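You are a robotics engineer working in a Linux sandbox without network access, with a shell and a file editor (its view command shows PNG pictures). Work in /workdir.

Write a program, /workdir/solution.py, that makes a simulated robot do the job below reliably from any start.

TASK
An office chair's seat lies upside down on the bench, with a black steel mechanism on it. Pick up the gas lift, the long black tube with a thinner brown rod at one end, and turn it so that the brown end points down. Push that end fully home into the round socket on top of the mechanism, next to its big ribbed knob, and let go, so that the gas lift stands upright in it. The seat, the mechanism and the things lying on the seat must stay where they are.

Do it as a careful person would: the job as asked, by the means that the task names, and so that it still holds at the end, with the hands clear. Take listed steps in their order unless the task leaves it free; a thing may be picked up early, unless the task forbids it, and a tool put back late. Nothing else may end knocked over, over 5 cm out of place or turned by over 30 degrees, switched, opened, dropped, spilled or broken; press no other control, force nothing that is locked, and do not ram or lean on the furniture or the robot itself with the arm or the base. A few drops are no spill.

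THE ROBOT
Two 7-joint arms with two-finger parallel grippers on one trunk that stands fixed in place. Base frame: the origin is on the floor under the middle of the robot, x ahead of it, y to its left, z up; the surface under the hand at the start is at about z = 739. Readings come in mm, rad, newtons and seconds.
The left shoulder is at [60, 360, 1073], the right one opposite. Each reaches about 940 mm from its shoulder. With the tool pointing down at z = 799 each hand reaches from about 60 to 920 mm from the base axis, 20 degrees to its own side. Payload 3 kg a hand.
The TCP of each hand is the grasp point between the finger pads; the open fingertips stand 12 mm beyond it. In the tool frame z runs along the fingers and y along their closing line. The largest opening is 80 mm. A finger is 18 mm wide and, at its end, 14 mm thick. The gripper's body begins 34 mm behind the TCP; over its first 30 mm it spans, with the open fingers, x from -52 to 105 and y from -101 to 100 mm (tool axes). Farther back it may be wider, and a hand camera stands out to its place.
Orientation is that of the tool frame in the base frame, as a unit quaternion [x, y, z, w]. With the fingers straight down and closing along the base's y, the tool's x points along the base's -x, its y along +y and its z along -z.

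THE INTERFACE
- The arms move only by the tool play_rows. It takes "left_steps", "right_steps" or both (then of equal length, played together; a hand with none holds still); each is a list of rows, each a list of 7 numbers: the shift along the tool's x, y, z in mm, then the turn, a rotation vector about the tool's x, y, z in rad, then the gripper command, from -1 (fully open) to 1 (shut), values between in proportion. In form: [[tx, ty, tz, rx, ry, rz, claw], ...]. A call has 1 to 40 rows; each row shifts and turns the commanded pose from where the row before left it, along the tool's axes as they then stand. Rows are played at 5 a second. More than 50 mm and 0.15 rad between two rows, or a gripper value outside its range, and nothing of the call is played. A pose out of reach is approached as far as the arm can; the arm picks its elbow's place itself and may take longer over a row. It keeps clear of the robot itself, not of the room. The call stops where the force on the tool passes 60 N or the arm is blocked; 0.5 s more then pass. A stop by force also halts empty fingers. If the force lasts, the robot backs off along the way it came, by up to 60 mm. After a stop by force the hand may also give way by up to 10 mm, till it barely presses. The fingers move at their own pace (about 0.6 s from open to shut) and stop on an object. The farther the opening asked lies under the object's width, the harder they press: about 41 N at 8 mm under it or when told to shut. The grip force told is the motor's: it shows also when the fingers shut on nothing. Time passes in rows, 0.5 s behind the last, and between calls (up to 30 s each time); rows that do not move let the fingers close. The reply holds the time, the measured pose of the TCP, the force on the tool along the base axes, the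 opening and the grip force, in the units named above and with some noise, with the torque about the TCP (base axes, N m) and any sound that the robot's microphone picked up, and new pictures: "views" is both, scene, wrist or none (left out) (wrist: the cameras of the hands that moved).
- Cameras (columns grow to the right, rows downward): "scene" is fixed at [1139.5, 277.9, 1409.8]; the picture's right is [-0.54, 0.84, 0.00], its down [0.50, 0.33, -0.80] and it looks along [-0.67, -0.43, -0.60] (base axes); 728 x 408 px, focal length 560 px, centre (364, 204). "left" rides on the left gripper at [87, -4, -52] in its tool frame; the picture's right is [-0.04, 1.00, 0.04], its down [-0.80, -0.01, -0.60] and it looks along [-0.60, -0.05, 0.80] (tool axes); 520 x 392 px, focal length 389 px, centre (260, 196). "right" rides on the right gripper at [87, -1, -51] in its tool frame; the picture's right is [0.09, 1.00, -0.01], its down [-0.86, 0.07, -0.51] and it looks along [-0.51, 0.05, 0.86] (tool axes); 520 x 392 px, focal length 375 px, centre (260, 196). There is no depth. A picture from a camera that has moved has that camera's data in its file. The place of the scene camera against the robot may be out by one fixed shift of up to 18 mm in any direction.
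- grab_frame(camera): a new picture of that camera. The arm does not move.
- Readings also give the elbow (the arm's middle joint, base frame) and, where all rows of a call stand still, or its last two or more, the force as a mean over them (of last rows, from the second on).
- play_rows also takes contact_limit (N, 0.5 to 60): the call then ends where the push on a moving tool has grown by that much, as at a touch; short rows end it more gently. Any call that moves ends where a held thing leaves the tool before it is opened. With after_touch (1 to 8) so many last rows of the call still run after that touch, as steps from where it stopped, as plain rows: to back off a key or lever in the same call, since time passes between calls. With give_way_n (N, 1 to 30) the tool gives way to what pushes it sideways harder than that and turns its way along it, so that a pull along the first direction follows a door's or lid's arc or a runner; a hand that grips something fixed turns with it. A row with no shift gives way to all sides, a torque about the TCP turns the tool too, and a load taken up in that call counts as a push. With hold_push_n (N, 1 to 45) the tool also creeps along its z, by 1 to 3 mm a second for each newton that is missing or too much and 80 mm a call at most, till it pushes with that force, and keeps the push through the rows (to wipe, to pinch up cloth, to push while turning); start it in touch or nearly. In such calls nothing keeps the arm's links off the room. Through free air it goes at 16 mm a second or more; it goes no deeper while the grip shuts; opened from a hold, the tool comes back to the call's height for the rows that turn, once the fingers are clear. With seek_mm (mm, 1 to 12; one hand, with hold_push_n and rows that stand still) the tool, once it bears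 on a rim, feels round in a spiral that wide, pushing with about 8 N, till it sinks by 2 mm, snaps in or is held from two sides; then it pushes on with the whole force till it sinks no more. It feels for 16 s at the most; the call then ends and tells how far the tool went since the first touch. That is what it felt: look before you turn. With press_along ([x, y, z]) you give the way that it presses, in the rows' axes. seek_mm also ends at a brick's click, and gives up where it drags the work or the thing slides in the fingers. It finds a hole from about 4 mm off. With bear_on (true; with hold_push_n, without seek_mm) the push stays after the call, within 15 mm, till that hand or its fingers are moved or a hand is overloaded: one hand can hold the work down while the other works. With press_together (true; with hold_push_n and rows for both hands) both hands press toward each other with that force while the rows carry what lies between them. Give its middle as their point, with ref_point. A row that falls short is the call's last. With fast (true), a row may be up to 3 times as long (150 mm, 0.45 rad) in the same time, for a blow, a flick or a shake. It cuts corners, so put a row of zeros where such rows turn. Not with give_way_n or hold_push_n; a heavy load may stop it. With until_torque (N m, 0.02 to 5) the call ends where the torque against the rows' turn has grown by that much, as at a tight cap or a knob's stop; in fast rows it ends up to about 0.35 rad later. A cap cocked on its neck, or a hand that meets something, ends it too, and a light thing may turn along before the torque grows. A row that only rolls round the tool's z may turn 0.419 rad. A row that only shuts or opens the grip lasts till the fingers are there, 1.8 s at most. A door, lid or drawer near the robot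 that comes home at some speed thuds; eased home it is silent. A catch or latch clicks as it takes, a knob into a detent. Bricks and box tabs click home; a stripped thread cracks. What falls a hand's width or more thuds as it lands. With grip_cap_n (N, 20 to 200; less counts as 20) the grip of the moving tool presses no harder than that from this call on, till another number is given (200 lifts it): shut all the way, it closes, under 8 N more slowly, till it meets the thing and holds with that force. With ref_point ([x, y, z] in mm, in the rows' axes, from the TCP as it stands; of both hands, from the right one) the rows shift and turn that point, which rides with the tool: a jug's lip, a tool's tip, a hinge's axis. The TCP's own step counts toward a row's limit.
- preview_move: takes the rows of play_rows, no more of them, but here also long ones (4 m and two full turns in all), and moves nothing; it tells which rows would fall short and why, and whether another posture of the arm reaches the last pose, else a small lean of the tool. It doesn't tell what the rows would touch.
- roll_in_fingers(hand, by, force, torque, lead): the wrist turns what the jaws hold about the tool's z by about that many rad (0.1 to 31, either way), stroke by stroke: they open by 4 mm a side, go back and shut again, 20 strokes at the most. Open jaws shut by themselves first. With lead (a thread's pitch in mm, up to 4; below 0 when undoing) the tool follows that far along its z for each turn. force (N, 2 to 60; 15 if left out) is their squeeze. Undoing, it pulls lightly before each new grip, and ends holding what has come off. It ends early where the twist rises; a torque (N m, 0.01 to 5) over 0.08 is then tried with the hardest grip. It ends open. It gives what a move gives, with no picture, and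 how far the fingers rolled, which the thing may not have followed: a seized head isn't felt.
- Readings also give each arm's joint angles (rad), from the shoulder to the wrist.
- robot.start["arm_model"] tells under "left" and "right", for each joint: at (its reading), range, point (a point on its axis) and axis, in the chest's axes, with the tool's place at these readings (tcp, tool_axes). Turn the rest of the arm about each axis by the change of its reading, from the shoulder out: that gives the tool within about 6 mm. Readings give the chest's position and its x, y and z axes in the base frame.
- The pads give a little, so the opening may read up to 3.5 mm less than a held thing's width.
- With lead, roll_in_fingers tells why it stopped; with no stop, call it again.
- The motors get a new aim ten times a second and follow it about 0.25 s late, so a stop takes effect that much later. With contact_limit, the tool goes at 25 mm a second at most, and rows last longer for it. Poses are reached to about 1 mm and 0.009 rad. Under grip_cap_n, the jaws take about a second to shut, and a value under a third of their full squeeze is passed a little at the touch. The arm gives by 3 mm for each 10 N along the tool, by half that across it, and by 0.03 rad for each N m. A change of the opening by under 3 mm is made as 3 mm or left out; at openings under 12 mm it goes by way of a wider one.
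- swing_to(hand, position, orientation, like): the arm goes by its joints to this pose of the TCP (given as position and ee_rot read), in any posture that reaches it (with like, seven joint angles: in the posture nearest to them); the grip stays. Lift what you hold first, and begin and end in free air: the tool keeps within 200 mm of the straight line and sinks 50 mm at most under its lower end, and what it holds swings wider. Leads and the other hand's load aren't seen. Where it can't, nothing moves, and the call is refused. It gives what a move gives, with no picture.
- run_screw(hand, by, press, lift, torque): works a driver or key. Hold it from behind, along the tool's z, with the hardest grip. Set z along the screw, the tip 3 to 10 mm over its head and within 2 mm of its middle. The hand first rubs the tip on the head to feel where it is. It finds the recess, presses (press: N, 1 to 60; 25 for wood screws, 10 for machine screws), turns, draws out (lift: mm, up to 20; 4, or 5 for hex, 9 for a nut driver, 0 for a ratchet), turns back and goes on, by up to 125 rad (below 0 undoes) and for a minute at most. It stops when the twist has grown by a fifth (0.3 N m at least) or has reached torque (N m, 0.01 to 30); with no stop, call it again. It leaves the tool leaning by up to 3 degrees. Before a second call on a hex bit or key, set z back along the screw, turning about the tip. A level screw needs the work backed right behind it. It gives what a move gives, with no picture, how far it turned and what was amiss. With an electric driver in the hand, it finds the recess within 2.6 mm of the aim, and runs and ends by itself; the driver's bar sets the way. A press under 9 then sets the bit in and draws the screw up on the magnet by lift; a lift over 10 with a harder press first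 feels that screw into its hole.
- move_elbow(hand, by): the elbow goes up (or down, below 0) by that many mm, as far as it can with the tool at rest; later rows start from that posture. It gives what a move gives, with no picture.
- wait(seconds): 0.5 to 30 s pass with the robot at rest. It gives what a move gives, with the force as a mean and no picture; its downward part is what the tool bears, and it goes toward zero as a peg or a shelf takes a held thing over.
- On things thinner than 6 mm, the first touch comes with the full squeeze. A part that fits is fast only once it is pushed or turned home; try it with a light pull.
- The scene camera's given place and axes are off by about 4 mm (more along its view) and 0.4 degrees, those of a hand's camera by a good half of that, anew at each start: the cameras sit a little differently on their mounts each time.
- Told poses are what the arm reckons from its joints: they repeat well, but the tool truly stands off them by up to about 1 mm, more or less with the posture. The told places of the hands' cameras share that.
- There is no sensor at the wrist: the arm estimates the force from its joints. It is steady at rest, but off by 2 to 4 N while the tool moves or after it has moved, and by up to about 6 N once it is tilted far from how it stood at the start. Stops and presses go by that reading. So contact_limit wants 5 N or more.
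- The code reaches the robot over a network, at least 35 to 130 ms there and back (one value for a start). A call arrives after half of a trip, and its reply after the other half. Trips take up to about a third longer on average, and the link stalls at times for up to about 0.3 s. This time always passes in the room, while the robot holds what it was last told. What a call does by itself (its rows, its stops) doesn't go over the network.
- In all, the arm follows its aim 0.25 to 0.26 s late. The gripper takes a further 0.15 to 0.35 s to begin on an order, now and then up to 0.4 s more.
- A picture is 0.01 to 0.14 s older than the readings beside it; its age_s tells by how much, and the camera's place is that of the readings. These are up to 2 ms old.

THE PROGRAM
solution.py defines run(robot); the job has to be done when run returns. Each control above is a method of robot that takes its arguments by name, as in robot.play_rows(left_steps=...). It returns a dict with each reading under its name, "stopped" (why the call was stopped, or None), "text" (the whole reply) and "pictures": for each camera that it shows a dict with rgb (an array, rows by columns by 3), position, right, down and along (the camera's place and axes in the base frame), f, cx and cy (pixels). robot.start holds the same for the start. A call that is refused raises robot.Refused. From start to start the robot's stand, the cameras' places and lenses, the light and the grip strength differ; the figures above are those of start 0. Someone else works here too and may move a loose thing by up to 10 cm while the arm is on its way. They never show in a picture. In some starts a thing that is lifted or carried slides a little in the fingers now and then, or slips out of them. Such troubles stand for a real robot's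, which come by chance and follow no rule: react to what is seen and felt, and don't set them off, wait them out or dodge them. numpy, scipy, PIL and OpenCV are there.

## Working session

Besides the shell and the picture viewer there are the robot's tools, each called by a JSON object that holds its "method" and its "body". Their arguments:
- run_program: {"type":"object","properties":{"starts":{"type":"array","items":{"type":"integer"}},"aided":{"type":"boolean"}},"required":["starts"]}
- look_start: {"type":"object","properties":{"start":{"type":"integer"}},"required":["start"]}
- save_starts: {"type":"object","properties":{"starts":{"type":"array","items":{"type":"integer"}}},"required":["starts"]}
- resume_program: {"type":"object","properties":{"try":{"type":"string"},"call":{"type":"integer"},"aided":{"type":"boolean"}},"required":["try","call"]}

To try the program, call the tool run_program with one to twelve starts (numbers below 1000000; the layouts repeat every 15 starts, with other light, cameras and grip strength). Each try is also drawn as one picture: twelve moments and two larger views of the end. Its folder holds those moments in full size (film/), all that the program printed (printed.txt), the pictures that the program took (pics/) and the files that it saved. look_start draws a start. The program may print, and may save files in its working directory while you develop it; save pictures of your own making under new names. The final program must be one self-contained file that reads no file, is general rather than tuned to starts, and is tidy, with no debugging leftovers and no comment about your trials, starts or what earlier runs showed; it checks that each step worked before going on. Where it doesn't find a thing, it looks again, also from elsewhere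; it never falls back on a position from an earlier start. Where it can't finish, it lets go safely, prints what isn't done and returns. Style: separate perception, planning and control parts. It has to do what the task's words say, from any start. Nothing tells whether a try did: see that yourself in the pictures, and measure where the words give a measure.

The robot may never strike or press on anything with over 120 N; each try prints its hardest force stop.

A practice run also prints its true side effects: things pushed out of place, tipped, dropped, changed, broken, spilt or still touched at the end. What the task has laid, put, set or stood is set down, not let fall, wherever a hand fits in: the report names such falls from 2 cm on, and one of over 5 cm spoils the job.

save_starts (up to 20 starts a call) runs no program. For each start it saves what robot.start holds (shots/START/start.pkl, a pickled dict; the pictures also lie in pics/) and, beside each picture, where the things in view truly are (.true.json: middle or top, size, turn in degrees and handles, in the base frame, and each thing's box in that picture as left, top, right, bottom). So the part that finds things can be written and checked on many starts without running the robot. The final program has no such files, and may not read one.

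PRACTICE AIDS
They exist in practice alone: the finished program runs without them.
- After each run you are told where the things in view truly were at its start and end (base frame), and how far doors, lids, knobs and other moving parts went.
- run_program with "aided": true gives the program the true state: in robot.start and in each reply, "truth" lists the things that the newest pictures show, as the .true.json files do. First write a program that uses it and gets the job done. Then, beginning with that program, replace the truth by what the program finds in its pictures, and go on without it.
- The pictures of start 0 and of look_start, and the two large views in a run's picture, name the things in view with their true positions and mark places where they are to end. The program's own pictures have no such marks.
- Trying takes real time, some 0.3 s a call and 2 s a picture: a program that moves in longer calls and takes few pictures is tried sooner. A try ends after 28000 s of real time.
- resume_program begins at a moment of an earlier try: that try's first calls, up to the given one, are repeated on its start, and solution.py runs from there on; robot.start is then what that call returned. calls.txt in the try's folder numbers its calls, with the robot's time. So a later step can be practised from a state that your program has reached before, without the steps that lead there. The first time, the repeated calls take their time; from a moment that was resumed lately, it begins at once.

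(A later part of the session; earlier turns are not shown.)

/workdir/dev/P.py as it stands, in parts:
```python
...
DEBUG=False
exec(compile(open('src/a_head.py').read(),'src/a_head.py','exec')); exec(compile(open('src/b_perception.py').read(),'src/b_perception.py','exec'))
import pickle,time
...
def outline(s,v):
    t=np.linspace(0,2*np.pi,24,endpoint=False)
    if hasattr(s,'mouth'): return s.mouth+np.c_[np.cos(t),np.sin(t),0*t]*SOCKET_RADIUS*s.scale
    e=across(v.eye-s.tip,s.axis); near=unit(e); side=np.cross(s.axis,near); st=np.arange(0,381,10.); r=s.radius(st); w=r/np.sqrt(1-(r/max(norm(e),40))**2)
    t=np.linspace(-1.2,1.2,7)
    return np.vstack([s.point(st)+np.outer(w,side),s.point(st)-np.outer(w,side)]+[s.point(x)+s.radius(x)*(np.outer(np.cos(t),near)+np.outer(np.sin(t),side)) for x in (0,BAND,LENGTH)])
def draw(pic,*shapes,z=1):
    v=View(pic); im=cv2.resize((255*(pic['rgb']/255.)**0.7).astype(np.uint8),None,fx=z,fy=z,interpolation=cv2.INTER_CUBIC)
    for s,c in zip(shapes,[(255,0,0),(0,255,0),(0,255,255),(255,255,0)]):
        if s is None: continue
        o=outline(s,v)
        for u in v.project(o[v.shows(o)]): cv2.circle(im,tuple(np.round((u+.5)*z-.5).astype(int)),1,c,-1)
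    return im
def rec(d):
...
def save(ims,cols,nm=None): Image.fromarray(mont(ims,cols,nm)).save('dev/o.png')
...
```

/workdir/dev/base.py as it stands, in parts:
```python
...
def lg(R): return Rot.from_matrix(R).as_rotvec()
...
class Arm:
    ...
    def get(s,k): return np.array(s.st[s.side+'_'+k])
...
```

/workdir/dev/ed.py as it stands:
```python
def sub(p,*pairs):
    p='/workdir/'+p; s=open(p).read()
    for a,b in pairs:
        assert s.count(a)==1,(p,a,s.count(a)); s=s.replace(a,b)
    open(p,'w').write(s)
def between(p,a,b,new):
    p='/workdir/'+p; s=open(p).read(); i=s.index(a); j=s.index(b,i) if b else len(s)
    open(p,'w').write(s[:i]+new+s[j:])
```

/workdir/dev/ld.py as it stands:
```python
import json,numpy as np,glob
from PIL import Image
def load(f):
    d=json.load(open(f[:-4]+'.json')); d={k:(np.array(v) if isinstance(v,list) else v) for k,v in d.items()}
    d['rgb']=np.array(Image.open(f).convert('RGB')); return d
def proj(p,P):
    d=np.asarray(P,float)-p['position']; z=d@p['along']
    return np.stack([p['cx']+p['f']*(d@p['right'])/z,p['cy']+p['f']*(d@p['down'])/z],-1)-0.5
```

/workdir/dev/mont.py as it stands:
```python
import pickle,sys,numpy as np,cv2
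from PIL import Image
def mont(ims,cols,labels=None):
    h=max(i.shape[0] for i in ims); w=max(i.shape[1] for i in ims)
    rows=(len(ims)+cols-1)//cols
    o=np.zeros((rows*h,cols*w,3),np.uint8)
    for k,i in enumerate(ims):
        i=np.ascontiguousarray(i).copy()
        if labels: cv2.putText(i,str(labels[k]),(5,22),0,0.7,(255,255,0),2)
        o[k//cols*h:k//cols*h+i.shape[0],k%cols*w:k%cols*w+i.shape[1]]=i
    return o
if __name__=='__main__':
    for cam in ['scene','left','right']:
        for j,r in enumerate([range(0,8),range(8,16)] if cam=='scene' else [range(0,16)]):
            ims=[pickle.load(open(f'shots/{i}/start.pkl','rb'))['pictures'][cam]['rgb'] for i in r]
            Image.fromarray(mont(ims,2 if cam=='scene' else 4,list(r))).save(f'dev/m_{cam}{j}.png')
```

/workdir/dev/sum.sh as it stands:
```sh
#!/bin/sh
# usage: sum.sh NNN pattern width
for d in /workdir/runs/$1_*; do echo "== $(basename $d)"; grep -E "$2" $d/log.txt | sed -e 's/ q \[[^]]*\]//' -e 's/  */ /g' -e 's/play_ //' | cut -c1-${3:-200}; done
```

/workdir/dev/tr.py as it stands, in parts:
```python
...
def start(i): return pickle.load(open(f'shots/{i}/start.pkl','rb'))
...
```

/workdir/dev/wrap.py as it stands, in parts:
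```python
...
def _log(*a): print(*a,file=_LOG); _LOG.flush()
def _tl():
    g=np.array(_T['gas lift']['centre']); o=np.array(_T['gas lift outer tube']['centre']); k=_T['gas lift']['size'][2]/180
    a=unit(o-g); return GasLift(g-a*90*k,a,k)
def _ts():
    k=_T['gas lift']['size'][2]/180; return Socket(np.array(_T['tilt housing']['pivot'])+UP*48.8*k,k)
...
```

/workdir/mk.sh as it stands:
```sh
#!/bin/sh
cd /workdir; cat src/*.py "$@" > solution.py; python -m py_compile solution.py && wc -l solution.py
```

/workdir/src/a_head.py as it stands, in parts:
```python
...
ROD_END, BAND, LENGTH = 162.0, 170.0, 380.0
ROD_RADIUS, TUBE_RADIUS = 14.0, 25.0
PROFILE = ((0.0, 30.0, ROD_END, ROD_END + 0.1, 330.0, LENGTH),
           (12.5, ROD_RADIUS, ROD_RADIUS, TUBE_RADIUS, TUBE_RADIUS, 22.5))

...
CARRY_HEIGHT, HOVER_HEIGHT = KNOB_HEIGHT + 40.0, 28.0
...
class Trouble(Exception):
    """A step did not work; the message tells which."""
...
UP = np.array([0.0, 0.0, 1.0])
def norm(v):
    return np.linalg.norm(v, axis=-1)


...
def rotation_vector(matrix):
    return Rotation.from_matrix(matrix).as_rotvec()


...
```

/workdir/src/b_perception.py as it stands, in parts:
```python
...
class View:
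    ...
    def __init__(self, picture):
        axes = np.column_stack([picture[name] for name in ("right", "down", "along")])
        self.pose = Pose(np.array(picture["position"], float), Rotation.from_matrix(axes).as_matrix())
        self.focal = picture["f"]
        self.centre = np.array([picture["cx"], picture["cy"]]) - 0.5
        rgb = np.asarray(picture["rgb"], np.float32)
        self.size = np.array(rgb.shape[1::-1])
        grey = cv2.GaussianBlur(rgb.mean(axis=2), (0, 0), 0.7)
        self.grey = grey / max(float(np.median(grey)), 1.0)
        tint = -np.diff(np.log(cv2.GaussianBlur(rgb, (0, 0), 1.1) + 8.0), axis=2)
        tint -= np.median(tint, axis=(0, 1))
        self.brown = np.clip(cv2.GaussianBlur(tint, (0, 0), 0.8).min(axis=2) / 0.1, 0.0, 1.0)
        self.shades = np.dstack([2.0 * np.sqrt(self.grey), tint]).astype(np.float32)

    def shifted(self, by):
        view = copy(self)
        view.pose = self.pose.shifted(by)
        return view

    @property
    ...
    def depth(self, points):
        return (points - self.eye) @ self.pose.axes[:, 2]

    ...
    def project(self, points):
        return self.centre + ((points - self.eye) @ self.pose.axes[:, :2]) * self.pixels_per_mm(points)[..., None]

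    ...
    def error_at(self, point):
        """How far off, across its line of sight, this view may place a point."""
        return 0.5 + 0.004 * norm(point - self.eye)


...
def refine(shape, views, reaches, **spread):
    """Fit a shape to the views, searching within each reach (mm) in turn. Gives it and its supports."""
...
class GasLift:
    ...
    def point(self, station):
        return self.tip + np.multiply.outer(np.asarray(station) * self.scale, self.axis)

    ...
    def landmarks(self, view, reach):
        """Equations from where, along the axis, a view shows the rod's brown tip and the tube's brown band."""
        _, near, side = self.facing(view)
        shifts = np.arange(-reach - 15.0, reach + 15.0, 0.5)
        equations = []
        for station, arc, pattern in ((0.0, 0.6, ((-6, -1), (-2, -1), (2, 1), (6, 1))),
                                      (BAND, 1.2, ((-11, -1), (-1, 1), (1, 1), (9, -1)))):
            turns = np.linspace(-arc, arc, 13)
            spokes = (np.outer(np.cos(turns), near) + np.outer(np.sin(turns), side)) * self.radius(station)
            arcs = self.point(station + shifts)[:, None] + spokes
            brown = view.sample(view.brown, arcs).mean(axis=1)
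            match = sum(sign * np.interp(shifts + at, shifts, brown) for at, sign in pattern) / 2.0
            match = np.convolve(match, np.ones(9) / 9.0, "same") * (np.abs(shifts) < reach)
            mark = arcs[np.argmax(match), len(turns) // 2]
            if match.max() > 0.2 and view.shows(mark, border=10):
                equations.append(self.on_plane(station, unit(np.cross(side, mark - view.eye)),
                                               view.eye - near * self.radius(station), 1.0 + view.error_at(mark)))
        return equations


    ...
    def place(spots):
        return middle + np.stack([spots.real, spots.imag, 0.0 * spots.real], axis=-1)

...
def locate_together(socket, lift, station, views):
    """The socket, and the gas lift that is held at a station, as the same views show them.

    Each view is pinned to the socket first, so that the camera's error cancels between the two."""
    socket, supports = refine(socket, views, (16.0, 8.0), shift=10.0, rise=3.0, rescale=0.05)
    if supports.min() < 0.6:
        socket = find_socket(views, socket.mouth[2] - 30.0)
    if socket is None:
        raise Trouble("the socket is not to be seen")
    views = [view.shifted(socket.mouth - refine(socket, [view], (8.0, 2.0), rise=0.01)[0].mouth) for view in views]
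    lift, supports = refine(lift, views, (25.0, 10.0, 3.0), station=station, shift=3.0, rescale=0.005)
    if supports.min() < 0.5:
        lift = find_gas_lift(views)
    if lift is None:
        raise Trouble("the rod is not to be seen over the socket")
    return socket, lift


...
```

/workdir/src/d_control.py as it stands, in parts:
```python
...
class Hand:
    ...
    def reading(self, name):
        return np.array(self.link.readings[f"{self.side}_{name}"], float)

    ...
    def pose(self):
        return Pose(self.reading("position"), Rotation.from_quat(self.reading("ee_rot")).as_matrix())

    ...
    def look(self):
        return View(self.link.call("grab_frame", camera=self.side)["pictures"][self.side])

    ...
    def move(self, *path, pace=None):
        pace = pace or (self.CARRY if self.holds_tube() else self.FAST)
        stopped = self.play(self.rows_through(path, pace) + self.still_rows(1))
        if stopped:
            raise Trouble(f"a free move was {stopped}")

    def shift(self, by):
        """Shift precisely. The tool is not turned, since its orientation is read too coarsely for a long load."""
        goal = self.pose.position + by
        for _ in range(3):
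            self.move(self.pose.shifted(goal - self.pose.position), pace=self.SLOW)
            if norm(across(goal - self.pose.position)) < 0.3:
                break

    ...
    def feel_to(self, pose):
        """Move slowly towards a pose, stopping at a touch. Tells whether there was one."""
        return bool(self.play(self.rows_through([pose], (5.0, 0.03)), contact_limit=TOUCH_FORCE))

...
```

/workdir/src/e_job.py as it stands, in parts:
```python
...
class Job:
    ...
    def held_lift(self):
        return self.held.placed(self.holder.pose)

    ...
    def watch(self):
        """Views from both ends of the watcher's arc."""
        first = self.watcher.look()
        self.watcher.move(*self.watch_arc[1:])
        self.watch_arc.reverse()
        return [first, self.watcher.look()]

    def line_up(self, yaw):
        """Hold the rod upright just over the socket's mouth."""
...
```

```bash
cd /workdir && dev/sum.sh 013 'locate|contact_l|push|check_gas|TROUB|left the|slip' 235 | sed -e 's/>> locate_together//' -e 's/stopped in row.*the force on.*/STOP/' -e "s/{'hold_push_n': //" -e "s/{'contact_limit': 8.0}//"; tail -4 runs/013_start10/log.txt
```

```text
== 013_start0
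32 t 32.0 take<pick_up r  [ 778.8 -292.3 1074.1] F [-2.9 -1.6 0.1] w 80.0 
  sock [782.59 66.73 898.98] k 1.047 err [-0.41 0.73 0.2 ] k 0.987 | lift [775.58 65.97 969.24] ax [ 1.36 -0.17 57.28] k 1.034 err tip [-2.45 0.47 -0.28] s260 [-1.78 1.09 -7.35] k 0.974
  sock [782.78 66.22 898.37] k 1.071 err [-0.22 0.22 -0.41] k 1.009 | lift [779.99 63.87 926.68] ax [ 0.37 0.34 57.3 ] k 1.034 err tip [-3.01 0.37 -0.82] s260 [-1.27 0.55 -7.83] k 0.975
  sock [782.97 65.65 897.91] k 1.068 err [-0.03 -0.35 -0.87] k 1.006 | lift [783.95 64.97 924.79] ax [ 0.03 0.61 57.3 ] k 1.034 err tip [-3.54 -0.54 -1.71] s260 [-1.98 0.9 -8.72] k 0.975
55 t 62.1 lower_into_socket r  [ 784.8 67.6 1238.5] F [-2.3 -1.2 -0.7] w 52.0 STOP
  sock [782.82 65.45 897.62] k 1.068 err [-0.18 -0.55 -1.16] k 1.007 | lift [786.2 65.52 925.09] ax [-0.37 0.41 57.3 ] k 1.037 err tip [-4.29 3. 3.56] s260 [-1.75 0.63 -2.7 ] k 0.977
  sock [783.33 65.36 897.44] k 1.069 err [ 0.33 -0.64 -1.34] k 1.007 | lift [782.79 65.7 926.14] ax [-0.34 0.25 57.3 ] k 1.039 err tip [-3.21 3.19 3.62] s260 [-1.93 0.06 -2.16] k 0.979
67 t 75.2 lower_into_socket r  [ 781.3 66.1 1238.7] F [-2.4 -0.5 -3.9] w 52.0 STOP
  sock [783.28 65.17 897.38] k 1.075 err [ 0.28 -0.83 -1.4 ] k 1.013 | lift [783.07 63.82 923.87] ax [-0.23 0.41 57.3 ] k 1.041 err tip [-2.91 2.8 3.35] s260 [-1.13 -0.99 -1.75] k 0.981
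74 t 83.6 lower_into_socket r  [ 782.9 69.2 1238.7] F [-2.8 -1.2 -6.7] w 52.0 STOP
  sock [783.03 65.42 897.42] k 1.075 err [ 0.03 -0.58 -1.37] k 1.013 | lift [784.27 64.63 924.59] ax [-0.39 0.36 57.3 ] k 1.044 err tip [-4.22 2.61 3.06] s260 [-1.8 -1.41 -1.43] k 0.983
82 t 94.2 lower_into_socket r  [ 780.4 69.7 1206.6] F [-3.4 -1.1 -5.5] w 52.0 STOP
83 t 96.7 push_home r 20.0} [ 777.9 70. 1206.5] F [-2. -1.2 11.3] w 52.0 
84 t 99.3 push_home r 30.0} [ 777.3 69.9 1206.4] F [-2.2 -0.7 21. ] w 52.0 
85 t 101.9 push_home r 38.0} [ 776.9 71. 1206.4] F [-3. 0.1 29.2] w 52.0 
86 t 104.4 push_home r 45.0} [ 776.1 71.5 1206.5] F [-2.6 0.1 35.4] w 52.0 
87 t 107.0 push_home r 45.0} [ 776.1 71.3 1206.5] F [-2.8 0.2 35.6] w 52.0 
88 t 109.6 push_home r 8.0} [ 780.3 70.9 1206.4] F [-2.3 -1. -2.9] w 52.0 
 >> check_gas_lift lift [782.66 67.87 868.13] ax [ 0.14 -0.76 57.29] k 1.044 err tip [-3.34 2.87 3.63] s260 [-2.66 -0.71 -0.8 ] k 0.984
== 013_start1
32 t 32.3 take<pick_up r  [ 623.5 -116. 700.3] F [ 0. -0.9 0.2] w 69.9 
51 t 58.4 take<pass_over l  [ 599.8 -1.8 1154.5] F [ 0.2 1. -3.9] w 80.2 
  sock [783.63 202.98 822.48] k 0.916 err [0.63 0.98 1.31] k 0.948 | lift [780.42 208.96 898.09] ax [ 0.78 -1.08 57.28] k 0.962 err tip [-0.59 0.97 1.08] s260 [-0.02 -0.88 -0.22] k 0.995
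  sock [783.29 202.69 822.71] k 0.931 err [0.29 0.69 1.54] k 0.964 | lift [784.61 201.36 852.15] ax [-0.44 0.49 57.3 ] k 0.962 err tip [-1.39 0.36 2.14] s260 [-0.44 -0.37 0.88] k 0.995
74 t 90.1 lower_into_socket l  [ 782.2 204.9 1041.8] F [ 0.5 -1.4 1.7] w 47.1 
75 t 92.7 push_home l 20.0} [ 782.6 204. 1042.8] F [ 2.6 -0.1 20.4] w 47.1 snap 
76 t 95.3 push_home l 30.0} [ 782.6 204. 1042.8] F [ 1.1 0.5 29.3] w 47.1 
77 t 97.9 push_home l 38.0} [ 782.6 204. 1042.8] F [-0.2 1.2 38.4] w 47.1 
78 t 100.5 push_home l 45.0} [ 782.7 204. 1042.8] F [-1.5 2. 45.3] w 47.1 
79 t 103.1 push_home l 8.0} [ 782.6 204. 1042.8] F [ 5. -0.5 7.5] w 47.1 
 >> check_gas_lift lift [781.66 200.24 791.98] ax [ 0.27 1.27 57.29] k 0.963 err tip [-1.34 -2.76 -0.02] s260 [-0.16 2.77 -0.97] k 0.996
== 013_start10
32 t 31.9 take<pick_up r  [ 692.4 -157.6 659.9] F [ 2.5 -0.7 0. ] w 69.1 
35 t 36.9 pick_up r [ 692.8 -178. 863.4] F [ 2.6 -0.5 -0.7] w 34.9 thud, thud stopped in row 7 (right hand): the held thing left the tool; the commanded pose is now the measured one 
!! TROUBLE the gas lift slipped out of the fingers
== 013_start3
32 t 35.2 take<pick_up r  [ 758.1 -256.9 1093.1] F [0.7 0.9 2.4] w 79.9 
  sock [774.83 98.7 915.36] k 1.066 err [-0.17 -0.3 1.03] k 0.994 | lift [776.12 99.43 986.46] ax [ 0. -0.1 57.3] k 1.049 err tip [-0.88 0.43 -1.04] s260 [-0.87 -0.05 -6.98] k 0.979
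  sock [774.85 98.25 915.1 ] k 1.086 err [-0.15 -0.75 0.78] k 1.012 | lift [770.99 100.01 950.57] ax [ 0.69 -0.34 57.29] k 1.051 err tip [-2.52 1.01 5.07] s260 [-0.67 -0.63 -0.37] k 0.981
  sock [774.92 98.19 914.47] k 1.085 err [-0.08 -0.81 0.15] k 1.012 | lift [775.18 99.54 942.24] ax [ 0.7 -0.64 57.29] k 1.054 err tip [-2.32 2.54 4.73] s260 [-0.43 -0.53 -0.13] k 0.983
  sock [774.93 98.09 914.35] k 1.084 err [-0.07 -0.91 0.03] k 1.011 | lift [775.37 98.97 942.76] ax [-0.1 -0.16 57.3 ] k 1.055 err tip [-3.62 2.96 5.25] s260 [-1.23 -0.65 0.9 ] k 0.984
58 t 69.3 lower_into_socket r  [ 774.1 97.5 1254.9] F [ 2.7 3. -1.9] w 52.7 STOP
  sock [774.89 98.1 914.16] k 1.080 err [-0.11 -0.9 -0.17] k 1.007 | lift [775.29 94.97 940.97] ax [ 0.08 0.26 57.3 ] k 1.057 err tip [-2.21 0.96 4.47] s260 [-0.38 -0.68 0.53] k 0.986
  sock [774.94 97.97 914.13] k 1.075 err [-0.06 -1.03 -0.19] k 1.002 | lift [774.36 99.24 942.37] ax [ 0.06 0.09 57.3 ] k 1.059 err tip [-2.14 2.72 3.86] s260 [-0.41 -1.12 0.43] k 0.988
70 t 84.1 lower_into_socket r  [ 774.9 99.4 1254.6] F [ 2.3 3.2 -3. ] w 52.7 STOP
  sock [774.99 98.1 914.35] k 1.088 err [-0.01 -0.9 0.02] k 1.015 | lift [776.4 97.04 942.68] ax [-0.14 0.27 57.3 ] k 1.061 err tip [-2.1 1.52 4.16] s260 [-1.36 -1.47 1.18] k 0.989
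78 t 94.4 lower_into_socket r  [ 774.5 100.7 1254.4] F [ 2.3 1.7 -1.8] w 52.7 STOP
  sock [775.04 98.24 914.26] k 1.087 err [ 0.04 -0.76 -0.06] k 1.014 | lift [773.62 96.84 940.99] ax [ 0.29 0.36 57.3 ] k 1.063 err tip [-2.87 1.33 3.48] s260 [-0.05 -1.22 0.99] k 0.991
85 t 103.1 lower_into_socket r  [ 775.4 101.1 1254.5] F [ 2.4 2.4 -3.4] w 52.7 STOP
!! TROUBLE the rod keeps landing on the socket's rim
== 013_start4
32 t 32.7 take<pick_up r  [ 727. -109.5 666.3] F [ 0.1 -0.7 1.9] w 69.0 
51 t 59.9 take<pass_over l  [ 600.4 0.3 1108. ] F [4.1 1.3 2.9] w 80.0 
  sock [855.16 194.98 784.49] k 0.918 err [0.16 0.98 4.22] k 0.990 | lift [852.2 200.44 867.06] ax [ 0.47 -0.61 57.29] k 0.941 err tip [-1.31 2.44 1.56] s260 [-0.71 -0.15 4.91] k 1.014
  sock [855.3 195.03 784.43] k 0.935 err [0.3 1.03 4.16] k 1.007 | lift [854.53 195.93 812.38] ax [-0.12 -0.04 57.3 ] k 0.940 err tip [0.02 1.43 1.88] s260 [-1.9 -0.16 5.19] k 1.014
75 t 90.2 lower_into_socket l  [ 857.7 193. 1021.1] F [3. 3.3 2.5] w 45.4 STOP
  sock [855.41 195.15 784.29] k 0.937 err [0.41 1.15 4.02] k 1.010 | lift [853.81 194.24 810.2 ] ax [-0.03 -0.17 57.3 ] k 0.940 err tip [-0.69 1.74 1.69] s260 [-2.26 -0.44 4.89] k 1.013
83 t 100.1 lower_into_socket l  [858.3 193.6 993.3] F [3.2 3.2 3.5] w 45.4 
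84 t 102.7 push_home l 20.0} [858.3 193.9 993.3] F [ 0.6 3.4 20.4] w 45.4 
85 t 105.3 push_home l 30.0} [859. 192.9 993.5] F [ 0.4 3.7 29.1] w 45.4 
86 t 107.8 push_home l 38.0} [859.1 192.9 993.5] F [-1.2 4.3 38.2] w 45.4 
87 t 110.4 push_home l 45.0} [859.5 192.2 993.2] F [-1.3 3. 45.7] w 45.5 
88 t 113.0 push_home l 45.0} [859.6 192.3 993.1] F [-1.2 3.1 44.4] w 45.5 
89 t 115.5 push_home l 8.0} [859.2 193. 993. ] F [3.4 1.5 7.7] w 45.4 
 >> check_gas_lift lift [855.08 192.48 751.73] ax [ 0.37 1.33 57.28] k 0.941 err tip [-1.92 -1.52 0.23] s260 [-0.35 4.14 3.5 ] k 1.014
33 t 33.5 take<pick_up play_ r  [ 692.4 -157.9  660. ] F [-0.9 -0.4  0.3] w 45.1 q [0.28 1.04 0.02 1.61 0.35 0.45 0.1 ]   
34 t 35.2 pick_up play_ r  [ 692.8 -177.8  695.2] F [  1.9   0.1 -10.4] w 45.1 q [0.26 0.94 0.02 1.69 0.35 0.48 0.08]   
35 t 36.9 pick_up play_ r  [ 692.8 -178.   863.4] F [ 2.6 -0.5 -0.7] w 34.9 q [ 0.28  0.57 -0.03  1.83  0.29  0.69  0.16] thud, thud stopped in row 7 (right hand): the held thing left the tool; the commanded pose is now the measured one 
!! TROUBLE the gas lift slipped out of the fingers
```

```bash
cd /workdir && python - <<'EOF'
import sys; sys.path.insert(0,'dev')
from ed import *
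sub('src/b_perception.py',('''    def shifted(self, by):
        view = copy(self)
        view.pose = self.pose.shifted(by)
        return view
''','''    def pinned(self, seen, place):
        """This view, shifted so that what it shows at one point lies at a place. Near there it is exact."""
        view = copy(self)
        view.pose, view.pivot = self.pose.shifted(place - seen), place
        return view
'''),('''        self.focal = picture["f"]
''','''        self.pivot = self.eye
        self.focal = picture["f"]
'''),('return 0.5 + 0.004 * norm(point - self.eye)','return 0.1 + 0.005 * norm(point - self.pivot)'),
('view.shifted(socket.mouth - refine(socket, [view], (8.0, 2.0), rise=0.01)[0].mouth)','view.pinned(refine(socket, [view], (8.0, 2.0), rise=0.01)[0].mouth, socket.mouth)'),
('1.0 + view.error_at(mark)','2.0 + view.error_at(mark)'))
EOF
cat > dev/v6.py <<'EOF'
from P import *
def crop(v,S,L):
    z=5; c=v.project(S.mouth+UP*22).astype(int); im=draw(v.pic,z=z)
    for s,col in ((S,(255,0,0)),(L,(0,255,0))):
        for u in v.project(outline(s,v)): cv2.circle(im,tuple(np.round((u+.5)*z-.5).astype(int)),1,col,-1)
    return im[(c[1]-45)*z:(c[1]+50)*z,(c[0]-28)*z:(c[0]+28)*z][::-1,::-1]
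ims=[]
for d in ('0','3','1','4'):
    lt=[r for r in rec('runs/013_start'+d) if r[0]=='locate_together']
    for i,(n,a,r) in enumerate(lt):
        S,L=locate_together(*a); v=a[3][1]
        print(d,'tip-mouth',(L.tip-S.mouth),'old',(r[1].tip-r[0].mouth),'true',v.L.tip-v.S.mouth,'ax',L.axis[:2]*57.3,v.L.axis[:2]*57.3,'rod mid err',L.point(90)-v.L.point(90))
        if i==len(lt)-1:
            for v in a[3]: ims.append(crop(v.pinned(refine(S,[v],(8.,2.),rise=.01)[0].mouth,S.mouth),S,L))
save(ims,4)
EOF
python dev/v6.py
```

```text
0 tip-mouth [-6.77 -1.28 70.15] old [-7.02 -0.76 70.26] true [-4.98 -0.51 70.74] ax [1.24 0.03] [ 1.19 -0.3 ] rod mid err [-2.16  0.49 -2.86]
0 tip-mouth [-2.34 -2.69 28.21] old [-2.79 -2.35 28.32] true [ 0.   -2.49 28.72] ax [0.09 0.51] [0.  0.3] rod mid err [-2.41  0.35 -3.36]
0 tip-mouth [ 1.25 -1.08 26.77] old [ 0.98 -0.68 26.88] true [ 4.49 -0.49 27.72] ax [-0.08  0.78] [-0.3  0.3] rod mid err [-2.9  -0.17 -4.26]
0 tip-mouth [ 4.23 -2.77 24.74] old [ 3.37  0.07 27.47] true [ 7.48 -3.48 22.74] ax [-0.53  0.94] [-0.89  0.89] rod mid err [-2.8   0.2  -1.24]
0 tip-mouth [ 0.77 -3.04 26.15] old [-0.54  0.33 28.69] true [ 2.99 -3.49 23.73] ax [-0.51  0.95] [-0.6  0.9] rod mid err [-1.74 -0.14 -0.79]
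0 tip-mouth [ 0.45 -4.25 23.74] old [-0.2  -1.35 26.49] true [ 2.99 -4.98 21.74] ax [-0.48  1.06] [-0.59  1.19] rod mid err [-2.06 -0.34 -1.09]
0 tip-mouth [ 2.45 -4.02 24.44] old [ 1.23 -0.79 27.17] true [ 5.48 -3.98 22.75] ax [-0.63  1.05] [-0.89  1.19] rod mid err [-2.55 -0.87 -1.12]
3 tip-mouth [ 1.31  0.24 71.01] old [ 1.28  0.73 71.1 ] true [ 2.    0.   73.18] ax [-0.    0.05] [0. 0.] rod mid err [-0.85  0.   -3.2 ]
3 tip-mouth [-3.29 -0.18 33.63] old [-3.86  1.76 35.47] true [-1.49  0.   31.18] ax [0.64 0.05] [0.29 0.  ] rod mid err [-1.38 -0.86  1.42]
3 tip-mouth [ 1.54 -2.16 25.06] old [ 0.27  1.35 27.76] true [ 2.51 -2.   23.18] ax [0.42 0.12] [0.29 0.  ] rod mid err [-0.84 -0.79  0.47]
3 tip-mouth [ 1.35 -2.35 26.06] old [ 0.44  0.88 28.4 ] true [ 3.99 -2.99 23.19] ax [-0.33  0.43] [-0.59  0.59] rod mid err [-2.18 -0.27  1.76]
3 tip-mouth [ 1.25 -6.28 24.38] old [ 0.39 -3.14 26.81] true [ 2.49 -4.99 22.18] ax [-0.11  0.89] [-0.29  0.59] rod mid err [-1.05 -1.71  0.79]
3 tip-mouth [ 0.51 -2.35 25.66] old [-0.58  1.27 28.24] true [ 1.49 -2.48 24.19] ax [-0.15  0.85] [-0.29  0.88] rod mid err [-0.8  -0.98  0.2 ]
3 tip-mouth [ 2.12 -3.58 26.33] old [ 1.41 -1.06 28.33] true [ 3.49 -3.48 24.19] ax [-0.25  0.82] [-0.29  0.88] rod mid err [-1.31 -1.12  1.23]
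3 tip-mouth [-0.22 -4.28 24.21] old [-1.42 -1.4  26.72] true [ 1.49 -3.48 23.19] ax [0.04 0.88] [-0.29  0.88] rod mid err [-1.1  -1.57  0.2 ]
1 tip-mouth [-3.44  4.91 76.18] old [-3.2   5.98 75.61] true [-1.99  5.99 75.84] ax [ 0.76 -0.63] [ 0.65 -0.65] rod mid err [-0.66 -0.05  1.19]
1 tip-mouth [ 1.65 -1.32 29.  ] old [ 1.31 -1.33 29.44] true [ 2.99 -0.99 28.84] ax [-0.63  0.6 ] [-0.65  0.65] rod mid err [-1.01  0.28  1.28]
4 tip-mouth [-2.81  4.95 82.76] old [-2.96  5.47 82.57] true [-1.49  4.   85.23] ax [ 0.23 -0.34] [0.34 0.  ] rod mid err [-1.3   1.43  2.9 ]
4 tip-mouth [-0.21  1.3  27.35] old [-0.77  0.9  27.95] true [-0.49  0.51 30.23] ax [-0.31 -0.11] [0.34 0.34] rod mid err [-0.38  1.18  2.45]
4 tip-mouth [-2.13 -1.63 26.15] old [-1.6  -0.91 25.9 ] true [-0.5  -1.5  28.23] ax [0.02 0.02] [0.34 0.34] rod mid err [-1.69  0.56  2.99]
```

View /workdir/dev/o.png

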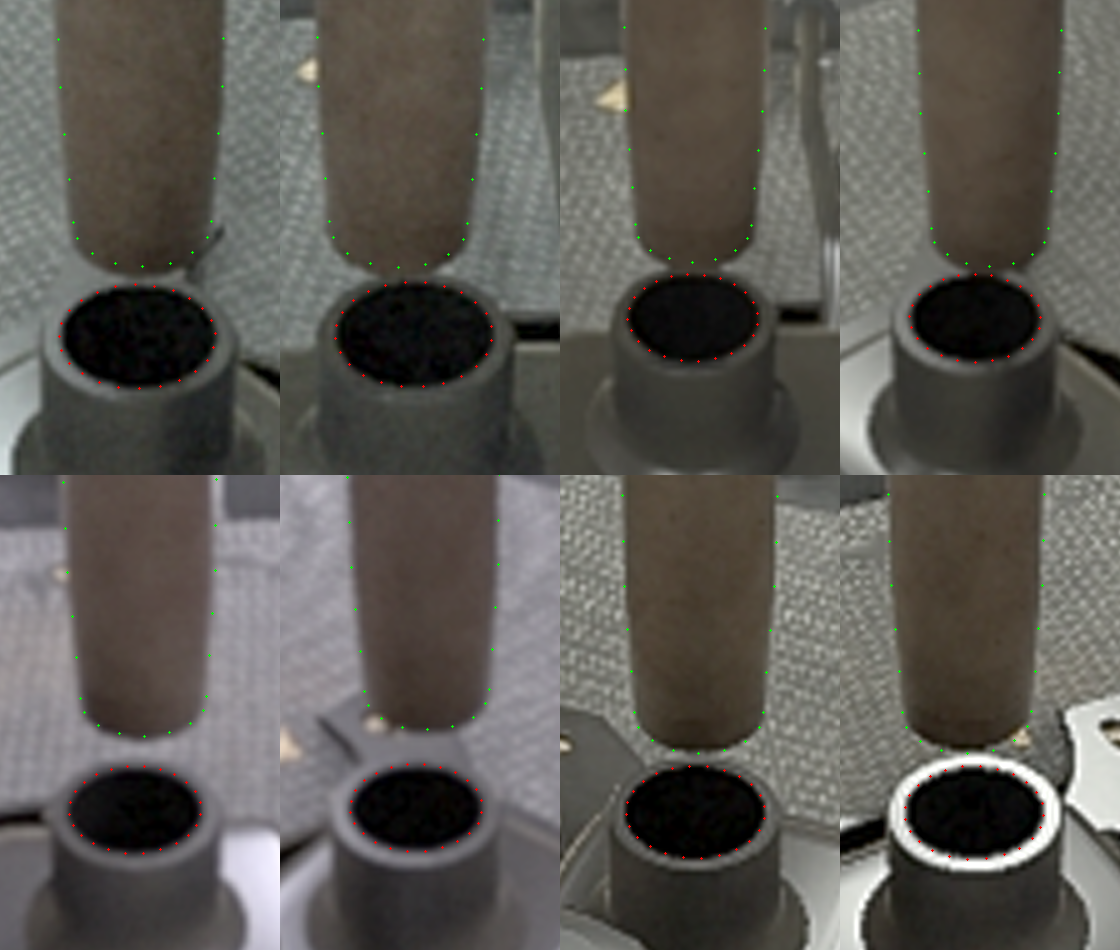

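```bash
cd /workdir && python - <<'EOF'
import sys; sys.path.insert(0,'dev')
from ed import *
sub('src/a_head.py',('((0.0, 30.0, ROD_END','((0.0, 40.0, ROD_END'),('(12.5, ROD_RADIUS','(12.1, ROD_RADIUS'))
EOF
cat > dev/x1.py <<'EOF'

def _map(self,yaw):
    h=self.holder
    def tip(): return (self.held_lift().tip-self.socket.mouth)
    def true(): return (_tl().tip-_ts().mouth)
    for off in ((0,0),(2,0),(-2,0),(0,2),(0,-2),(3.5,0),(-3.5,0),(0,3.5),(0,-3.5),(0,0)):
        self.line_up(yaw); h.shift(np.r_[off,0.]); a=tip(); G=h.pose.axes
        h.feel_to(h.pose.shifted(-24*UP)); b=tip(); V=self.watch(); tb=true()
        seen=refine(self.held_lift(),[v.pinned(self.socket.mouth,self.socket.mouth) for v in V],(6.,3.),station=300,shift=3.,rescale=.005)[0].tip-self.socket.mouth
        r=rotation_vector(h.pose.axes@G.T)*1000
        h.feel_to(h.pose.shifted(-14*UP)); self.watcher.look()
        _log('MAP',off,'hover',a[:2],'low',b[:2],'rot',r,'seen',seen[:2],'true',tb[:2],'-> depth',round(self.depth(),1),'true',true()[:2],'F',h.reading('ft_force'),_T['tilt housing']['pivot'])
        h.move(h.pose.shifted((HOVER_HEIGHT+self.depth()*self.held.scale)*UP),pace=Hand.SLOW)
    raise Trouble('done')
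Job.lower_into_socket=_map
EOF
./mk.sh dev/wrap.py dev/x1.py
```

```text
995 solution.py
```

{"method": "run_program", "body": {"starts": [3,4], "aided": true}}

```text
start 3: the program ran to its end; ended at 41 s after 35 calls; force stops 0; side effects: none; picture: runs/014_start3/film.png
truly, at the start (base frame, mm): tilt housing middle [730.0, 104.0, 867.0], turned to -0.0 degrees (shut 0.0, open 10.0); gas lift outer tube middle [759.0, -257.0, 1045.0], slid to -0.0 (shut 0.0, open 107.0); lid middle [746.0, -433.0, 979.0], turned 3.0 degrees; seat height lever middle [751.0, -123.0, 883.0], turned to -0.0 degrees (shut 0.0, open 9.0); gas lift middle [759.0, -257.0, 850.0], turned -95.0 degrees; tilt tension knob middle [683.0, 108.0, 924.0], turned to 0.0 degrees (shut 0.0, open 720.0); oil can middle [545.0, -406.0, 853.0], turned 104.0 degrees; long cross-head screwdriver middle [607.0, -1.0, 847.0], turned -20.0 degrees; machine screw middle [733.0, 194.0, 839.0], turned 74.0 degrees; water bottle middle [746.0, -433.0, 868.0], turned 3.0 degrees; chair tilt mechanism middle [751.0, 101.0, 855.0], turned -96.0 degrees; machine screw middle [624.0, 59.0, 845.0], turned -96.0 degrees; chair seat middle [745.0, 101.0, 800.0], turned -96.0 degrees
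truly, at the end (base frame, mm): tilt housing middle [730.0, 104.0, 867.0], turned to -0.0 degrees (shut 0.0, open 10.0); gas lift outer tube middle [758.0, -267.0, 1045.0], slid to -0.0 (shut 0.0, open 107.0); lid middle [746.0, -433.0, 979.0], turned 3.0 degrees; seat height lever middle [751.0, -123.0, 883.0], turned to -0.0 degrees (shut 0.0, open 9.0); gas lift middle [757.0, -267.0, 850.0], turned -91.0 degrees; water bottle middle [746.0, -433.0, 868.0], turned 3.0 degrees
truly, parts that move: tilt housing turns from 0 (shut) to 10 (open) degrees: -0 at the start, -0 to -0 on the way, -0 at the end; gas lift outer tube slides from 0 (shut) to 107 (open) mm: -0 at the start, -0 to -0 on the way, -0 at the end; seat height lever turns from 0 (shut) to 9 (open) degrees: -0 at the start, -0 to -0 on the way, -0 at the end; tilt tension knob turns from 0 (shut) to 720 (open) degrees: 0 at the start, 0 to 0 on the way, 0 at the end
!! 35 the gas lift slipped out of the fingers

start 4: the program ran to its end; ended at 231 s after 232 calls; force stops 0; side effects: gas tube is still touched; picture: runs/014_start4/film.png
truly, at the start (base frame, mm): tilt housing middle [817.0, 191.0, 740.0], turned to -0.0 degrees (shut 0.0, open 10.0); tilt tension knob middle [776.0, 188.0, 789.0], turned to 0.0 degrees (shut 0.0, open 720.0); gas lift outer tube middle [660.0, -113.0, 665.0], slid to -0.0 (shut 0.0, open 93.0); machine screw middle [805.0, 268.0, 716.0], turned 84.0 degrees; machine screw middle [733.0, 137.0, 721.0], turned -85.0 degrees; chair tilt mechanism middle [835.0, 192.0, 730.0], turned -85.0 degrees; long cross-head screwdriver middle [728.0, 83.0, 723.0], turned -10.0 degrees; seat height lever middle [869.0, 1.0, 753.0], turned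 to -0.0 degrees (shut 0.0, open 9.0); gas lift middle [828.0, -110.0, 665.0], turned -89.0 degrees; chair seat middle [830.0, 191.0, 682.0], turned -85.0 degrees; sponge middle [914.0, -286.0, 657.0]
truly, at the end (base frame, mm): tilt housing middle [817.0, 191.0, 740.0], turned to -0.0 degrees (shut 0.0, open 10.0); gas lift outer tube middle [856.0, 193.0, 1063.0], slid to -0.0 (shut 0.0, open 93.0); gas lift middle [856.0, 193.0, 894.0], turned -139.0 degrees; tilt tension knob middle [776.0, 188.0, 789.0], turned to 0.0 degrees (shut 0.0, open 720.0); machine screw middle [733.0, 137.0, 721.0], turned -85.0 degrees; long cross-head screwdriver middle [728.0, 83.0, 723.0], turned -10.0 degrees; chair tilt mechanism middle [835.0, 192.0, 730.0], turned -85.0 degrees; machine screw middle [805.0, 268.0, 716.0], turned 84.0 degrees; seat height lever middle [869.0, 1.0, 753.0], turned to -0.0 degrees (shut 0.0, open 9.0); chair seat middle [830.0, 191.0, 682.0], turned -85.0 degrees
truly, parts that move: tilt housing turns from 0 (shut) to 10 (open) degrees: -0 at the start, -0 to -0 on the way, -0 at the end; tilt tension knob turns from 0 (shut) to 720 (open) degrees: 0 at the start, 0 to 0 on the way, 0 at the end; gas lift outer tube slides from 0 (shut) to 93 (open) mm: -0 at the start, -0 to -0 on the way, -0 at the end; seat height lever turns from 0 (shut) to 9 (open) degrees: -0 at the start, -0 to -0 on the way, -0 at the end
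!! 232 done
```

```bash
cd /workdir && dev/sum.sh 014 'MAP' 260
```

```text
== 014_start3
== 014_start4
MAP (0, 0) hover [-0.28 0.81] low [ 0.25 -0.15] rot [-1.4 -2.46 0. ] seen [1.17 1.13] true [1.51 0. ] -> depth 10.6 true [1.51 0. ] F [ 3.6 1.8 -1.3] [855.0, 194.0, 735.0]
MAP (2, 0) hover [0.87 0.14] low [ 2.46 -0.1 ] rot [-0.7 -1.23 -0.71] seen [ 2.03 -0.47] true [4. 0.49] -> depth 1.2 true [ 5.49 -0.51] F [3.5 2. 3.1] [855.0, 194.0, 735.0]
MAP (-2, 0) hover [-2.21 0.01] low [-2.5 -1.16] rot [-1.94 -0.51 1.92] seen [-3.17 -1.8 ] true [-1. -1.5] -> depth 1.4 true [ 0.49 -1.51] F [3.1 2.5 2.7] [855.0, 194.0, 735.0]
MAP (0, 2) hover [-0.59 1.88] low [-0.86 1.62] rot [-1.92 -0.53 -1.94] seen [-0.45 2.39] true [1. 2.99] -> depth 0.5 true [1. 1.49] F [3.5 2.3 2.3] [855.0, 194.0, 735.0]
MAP (0, -2) hover [-0.45 -1.4 ] low [-0.65 -1.1 ] rot [0. 0. 0.] seen [-0.43 -0.88] true [ 2. -1.49] -> depth 10.9 true [ 2. -1.] F [ 4.3 2. -0.1] [855.0, 194.0, 735.0]
MAP (3.5, 0) hover [ 2.77 -0.19] low [ 3.07 -0.39] rot [0. 0. 0.] seen [ 3. -0.49] true [3.51 0. ] -> depth 1.0 true [5. 0.] F [2.2 3.6 9.7] [855.0, 194.0, 735.0]
MAP (-3.5, 0) hover [-3.58 -0.85] low [-3.58 -0.65] rot [0. 0. 0.] seen [-3.39 -0.67] true [-1. 0.] -> depth -0.5 true [-1. 0.] F [2.9 2.7 1.7] [855.0, 194.0, 735.0]
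MAP (0, 3.5) hover [-0.31 3.04] low [-0.31 2.54] rot [-1.24 0.71 1.21] seen [-0.12 2.92] true [1. 3.] -> depth 0.3 true [2.49 3. ] F [3.6 2. 2.6] [855.0, 194.0, 735.0]
MAP (0, -3.5) hover [ 0.15 -3.6 ] low [ 0.35 -3.6 ] rot [0. 0. 0.] seen [ 1.1 -3.21] true [ 3. -4.] -> depth 0.4 true [ 4.49 -4.49] F [4.4 1.8 8.4] [855.0, 194.0, 735.0]
MAP (0, 0) hover [-0.21 0.28] low [-0.58 -0.92] rot [0. 0. 0.] seen [-0.87 -0.44] true [1. 0.49] -> depth 10.4 true [ 1. -1.] F [3.3 3.1 0.2] [855.0, 194.0, 735.0]
```

```bash
cd /workdir && tail -4 runs/014_start3/log.txt | cut -c1-260; cat > dev/e6.py <<'EOF'
np.set_printoptions(precision=1,suppress=True,linewidth=250)
def run(robot):
    st={k:v for k,v in robot.start.items() if k!='pictures'}
    side='left' if st['left_grip_width']<70 else 'right'; other='right' if side=='left' else 'left'
    A=Arm(robot,side,st); A.claw=1.; p0,G0=A.pose(); f=open('log.txt','w')
    Z=[[0,0,0,0,0,0,1]]
    def play(tag,rows,**k):
        r=robot.play_rows(**{side+'_steps':rows},**k); st.update(r); p,G=A.pose()
        print(tag,p-p0,lg(G@G0.T)*1000,'F',A.get('ft_force'),'T',A.get('wrist_torque')*10,r.get('heard') or '',(r['stopped'] or '')[:60],file=f,flush=True); return r.get('heard')
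    def sh(tag,d,n=3): return play(tag,[[*map(float,A.pose()[1].T@np.array(d)/n),0,0,0,1]]*n+Z*2)
    def tr():
        r=robot.grab_frame(camera=other); print([(t.get('pivot') or t['centre']) for t in r['truth'] if t['name'] in('gas lift','gas lift outer tube','tilt housing')],file=f,flush=True)
    tr()
    for i in range(6):
        sh('up',[0,0,3])
        if A.pose()[0][2]-p0[2]>4: break
    tr()
    for i in range(8):
        if sh('dn',[0,0,-1]): return tr()
    for i in range(6):
        if sh('dn',[0,0,-6]): return tr()
        if A.get('ft_force')[2]>46: break
    tr()
    for d in ([2,0,0],[-4,0,0],[2,2,0],[0,-4,0],[4,2,0],[-8,0,0],[4,4,0],[0,-8,0],[0,4,0]):
        if sh('lat',d,5): return tr()
    tr()
EOF
cat dev/base.py dev/e6.py > solution.py
```

```text
33 t 36.8 take<pick_up play_ r  [ 758.2 -257.7 1093.8] F [0.5 1.8 2.9] w 52.7 q [ 0.23  0.37 -0.34  1.93  1.99  1.26  0.83]   
34 t 39.2 pick_up play_ r  [ 756.6 -278.3 1126.5] F [ 0.9  2.9 -6.3] w 52.0 q [ 0.21  0.32 -0.35  1.92  1.94  1.27  0.89]   
35 t 40.8 pick_up play_ r  [ 756.7 -277.3 1250.4] F [2.2 3.5 2.3] w 23.0 q [ 0.22  0.18 -0.34  1.82  1.82  1.17  1.11]  stopped in row 5 (right hand): the held thing left the tool; the commanded pose is now the measured one 
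!! TROUBLE the gas lift slipped out of the fingers
```

{"method": "resume_program", "body": {"try": "runs/013_start4", "call": 89, "aided": true}}

```text
start 4: the program ran to its end; ended at 142 s after 20 calls; force stops 0; side effects: gas tube is still touched; picture: runs/015_start4/film.png
truly, at the start (base frame, mm): tilt housing middle [817.0, 191.0, 740.0], turned to -0.0 degrees (shut 0.0, open 10.0); tilt tension knob middle [776.0, 188.0, 789.0], turned to 0.0 degrees (shut 0.0, open 720.0); gas lift outer tube middle [660.0, -113.0, 665.0], slid to -0.0 (shut 0.0, open 93.0); machine screw middle [805.0, 268.0, 716.0], turned 84.0 degrees; machine screw middle [733.0, 137.0, 721.0], turned -85.0 degrees; chair tilt mechanism middle [835.0, 192.0, 730.0], turned -85.0 degrees; long cross-head screwdriver middle [728.0, 83.0, 723.0], turned -10.0 degrees; seat height lever middle [869.0, 1.0, 753.0], turned to -0.0 degrees (shut 0.0, open 9.0); gas lift middle [828.0, -110.0, 665.0], turned -89.0 degrees; chair seat middle [830.0, 191.0, 682.0], turned -85.0 degrees; sponge middle [914.0, -286.0, 657.0]
truly, at the end (base frame, mm): tilt housing middle [817.0, 192.0, 740.0], turned to -0.0 degrees (shut 0.0, open 10.0); gas lift outer tube middle [858.0, 195.0, 1005.0], slid to -0.0 (shut 0.0, open 93.0); gas lift middle [858.0, 195.0, 836.0], turned -139.0 degrees; tilt tension knob middle [776.0, 188.0, 789.0], turned to 0.0 degrees (shut 0.0, open 720.0); chair tilt mechanism middle [836.0, 193.0, 730.0], turned -86.0 degrees; seat height lever middle [869.0, 1.0, 753.0], turned to -0.0 degrees (shut 0.0, open 9.0); machine screw middle [733.0, 137.0, 721.0], turned -85.0 degrees; long cross-head screwdriver middle [728.0, 83.0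, 723.0], turned -10.0 degrees; chair seat middle [830.0, 191.0, 682.0], turned -85.0 degrees
truly, parts that move: tilt housing turns from 0 (shut) to 10 (open) degrees: -0 at the start, -0 to -0 on the way, -0 at the end; tilt tension knob turns from 0 (shut) to 720 (open) degrees: 0 at the start, 0 to 0 on the way, 0 at the end; gas lift outer tube slides from 0 (shut) to 93 (open) mm: -0 at the start, -0 to -0 on the way, -0 at the end; seat height lever turns from 0 (shut) to 9 (open) degrees: -0 at the start, -0 to -0 on the way, -0 at the end
```

{"method": "resume_program", "body": {"try": "runs/013_start0", "call": 88, "aided": true}}

```text
start 0: the program ran to its end; ended at 145 s after 26 calls; force stops 0; side effects: gas tube is still touched; picture: runs/016_start0/film.png
truly, at the start (base frame, mm): tilt housing middle [739.0, 71.0, 852.0], turned to -0.0 degrees (shut 0.0, open 10.0); gas lift outer tube middle [777.0, -290.0, 1028.0], slid to -0.0 (shut 0.0, open 106.0); tilt tension knob middle [693.0, 76.0, 908.0], turned to 0.0 degrees (shut 0.0, open 720.0); seat height lever middle [755.0, -154.0, 867.0], turned to -0.0 degrees (shut 0.0, open 9.0); gas lift middle [777.0, -290.0, 835.0], turned -98.0 degrees; machine screw middle [634.0, 29.0, 830.0], turned -97.0 degrees; long cross-head screwdriver middle [616.0, -30.0, 832.0], turned -21.0 degrees; machine screw middle [744.0, 160.0, 824.0], turned 73.0 degrees; oil can middle [551.0, -596.0, 838.0], turned 106.0 degrees; chair tilt mechanism middle [760.0, 68.0, 840.0], turned -97.0 degrees; chair seat middle [754.0, 68.0, 785.0], turned -97.0 degrees; sponge middle [730.0, -544.0, 757.0]
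truly, at the end (base frame, mm): tilt housing middle [739.0, 72.0, 852.0], turned to -0.0 degrees (shut 0.0, open 10.0); gas lift outer tube middle [785.0, 67.0, 1154.0], slid to 0.0 (shut 0.0, open 106.0); gas lift middle [785.0, 67.0, 962.0], turned -67.0 degrees; tilt tension knob middle [692.0, 77.0, 908.0], turned to 0.0 degrees (shut 0.0, open 720.0); machine screw middle [744.0, 160.0, 824.0], turned 73.0 degrees; chair tilt mechanism middle [760.0, 70.0, 840.0], turned -96.0 degrees; chair seat middle [754.0, 68.0, 785.0], turned -97.0 degrees; seat height lever middle [756.0, -152.0, 867.0], turned to -0.0 degrees (shut 0.0, open 9.0); long cross-head screwdriver middle [616.0, -30.0, 832.0], turned -21.0 degrees
truly, parts that move: tilt housing turns from 0 (shut) to 10 (open) degrees: -0 at the start, -0 to -0 on the way, -0 at the end; gas lift outer tube slides from 0 (shut) to 106 (open) mm: -0 at the start, -0 to -0 on the way, 0 at the end; tilt tension knob turns from 0 (shut) to 720 (open) degrees: 0 at the start, 0 to 0 on the way, 0 at the end; seat height lever turns from 0 (shut) to 9 (open) degrees: -0 at the start, -0 to -0 on the way, -0 at the end
```

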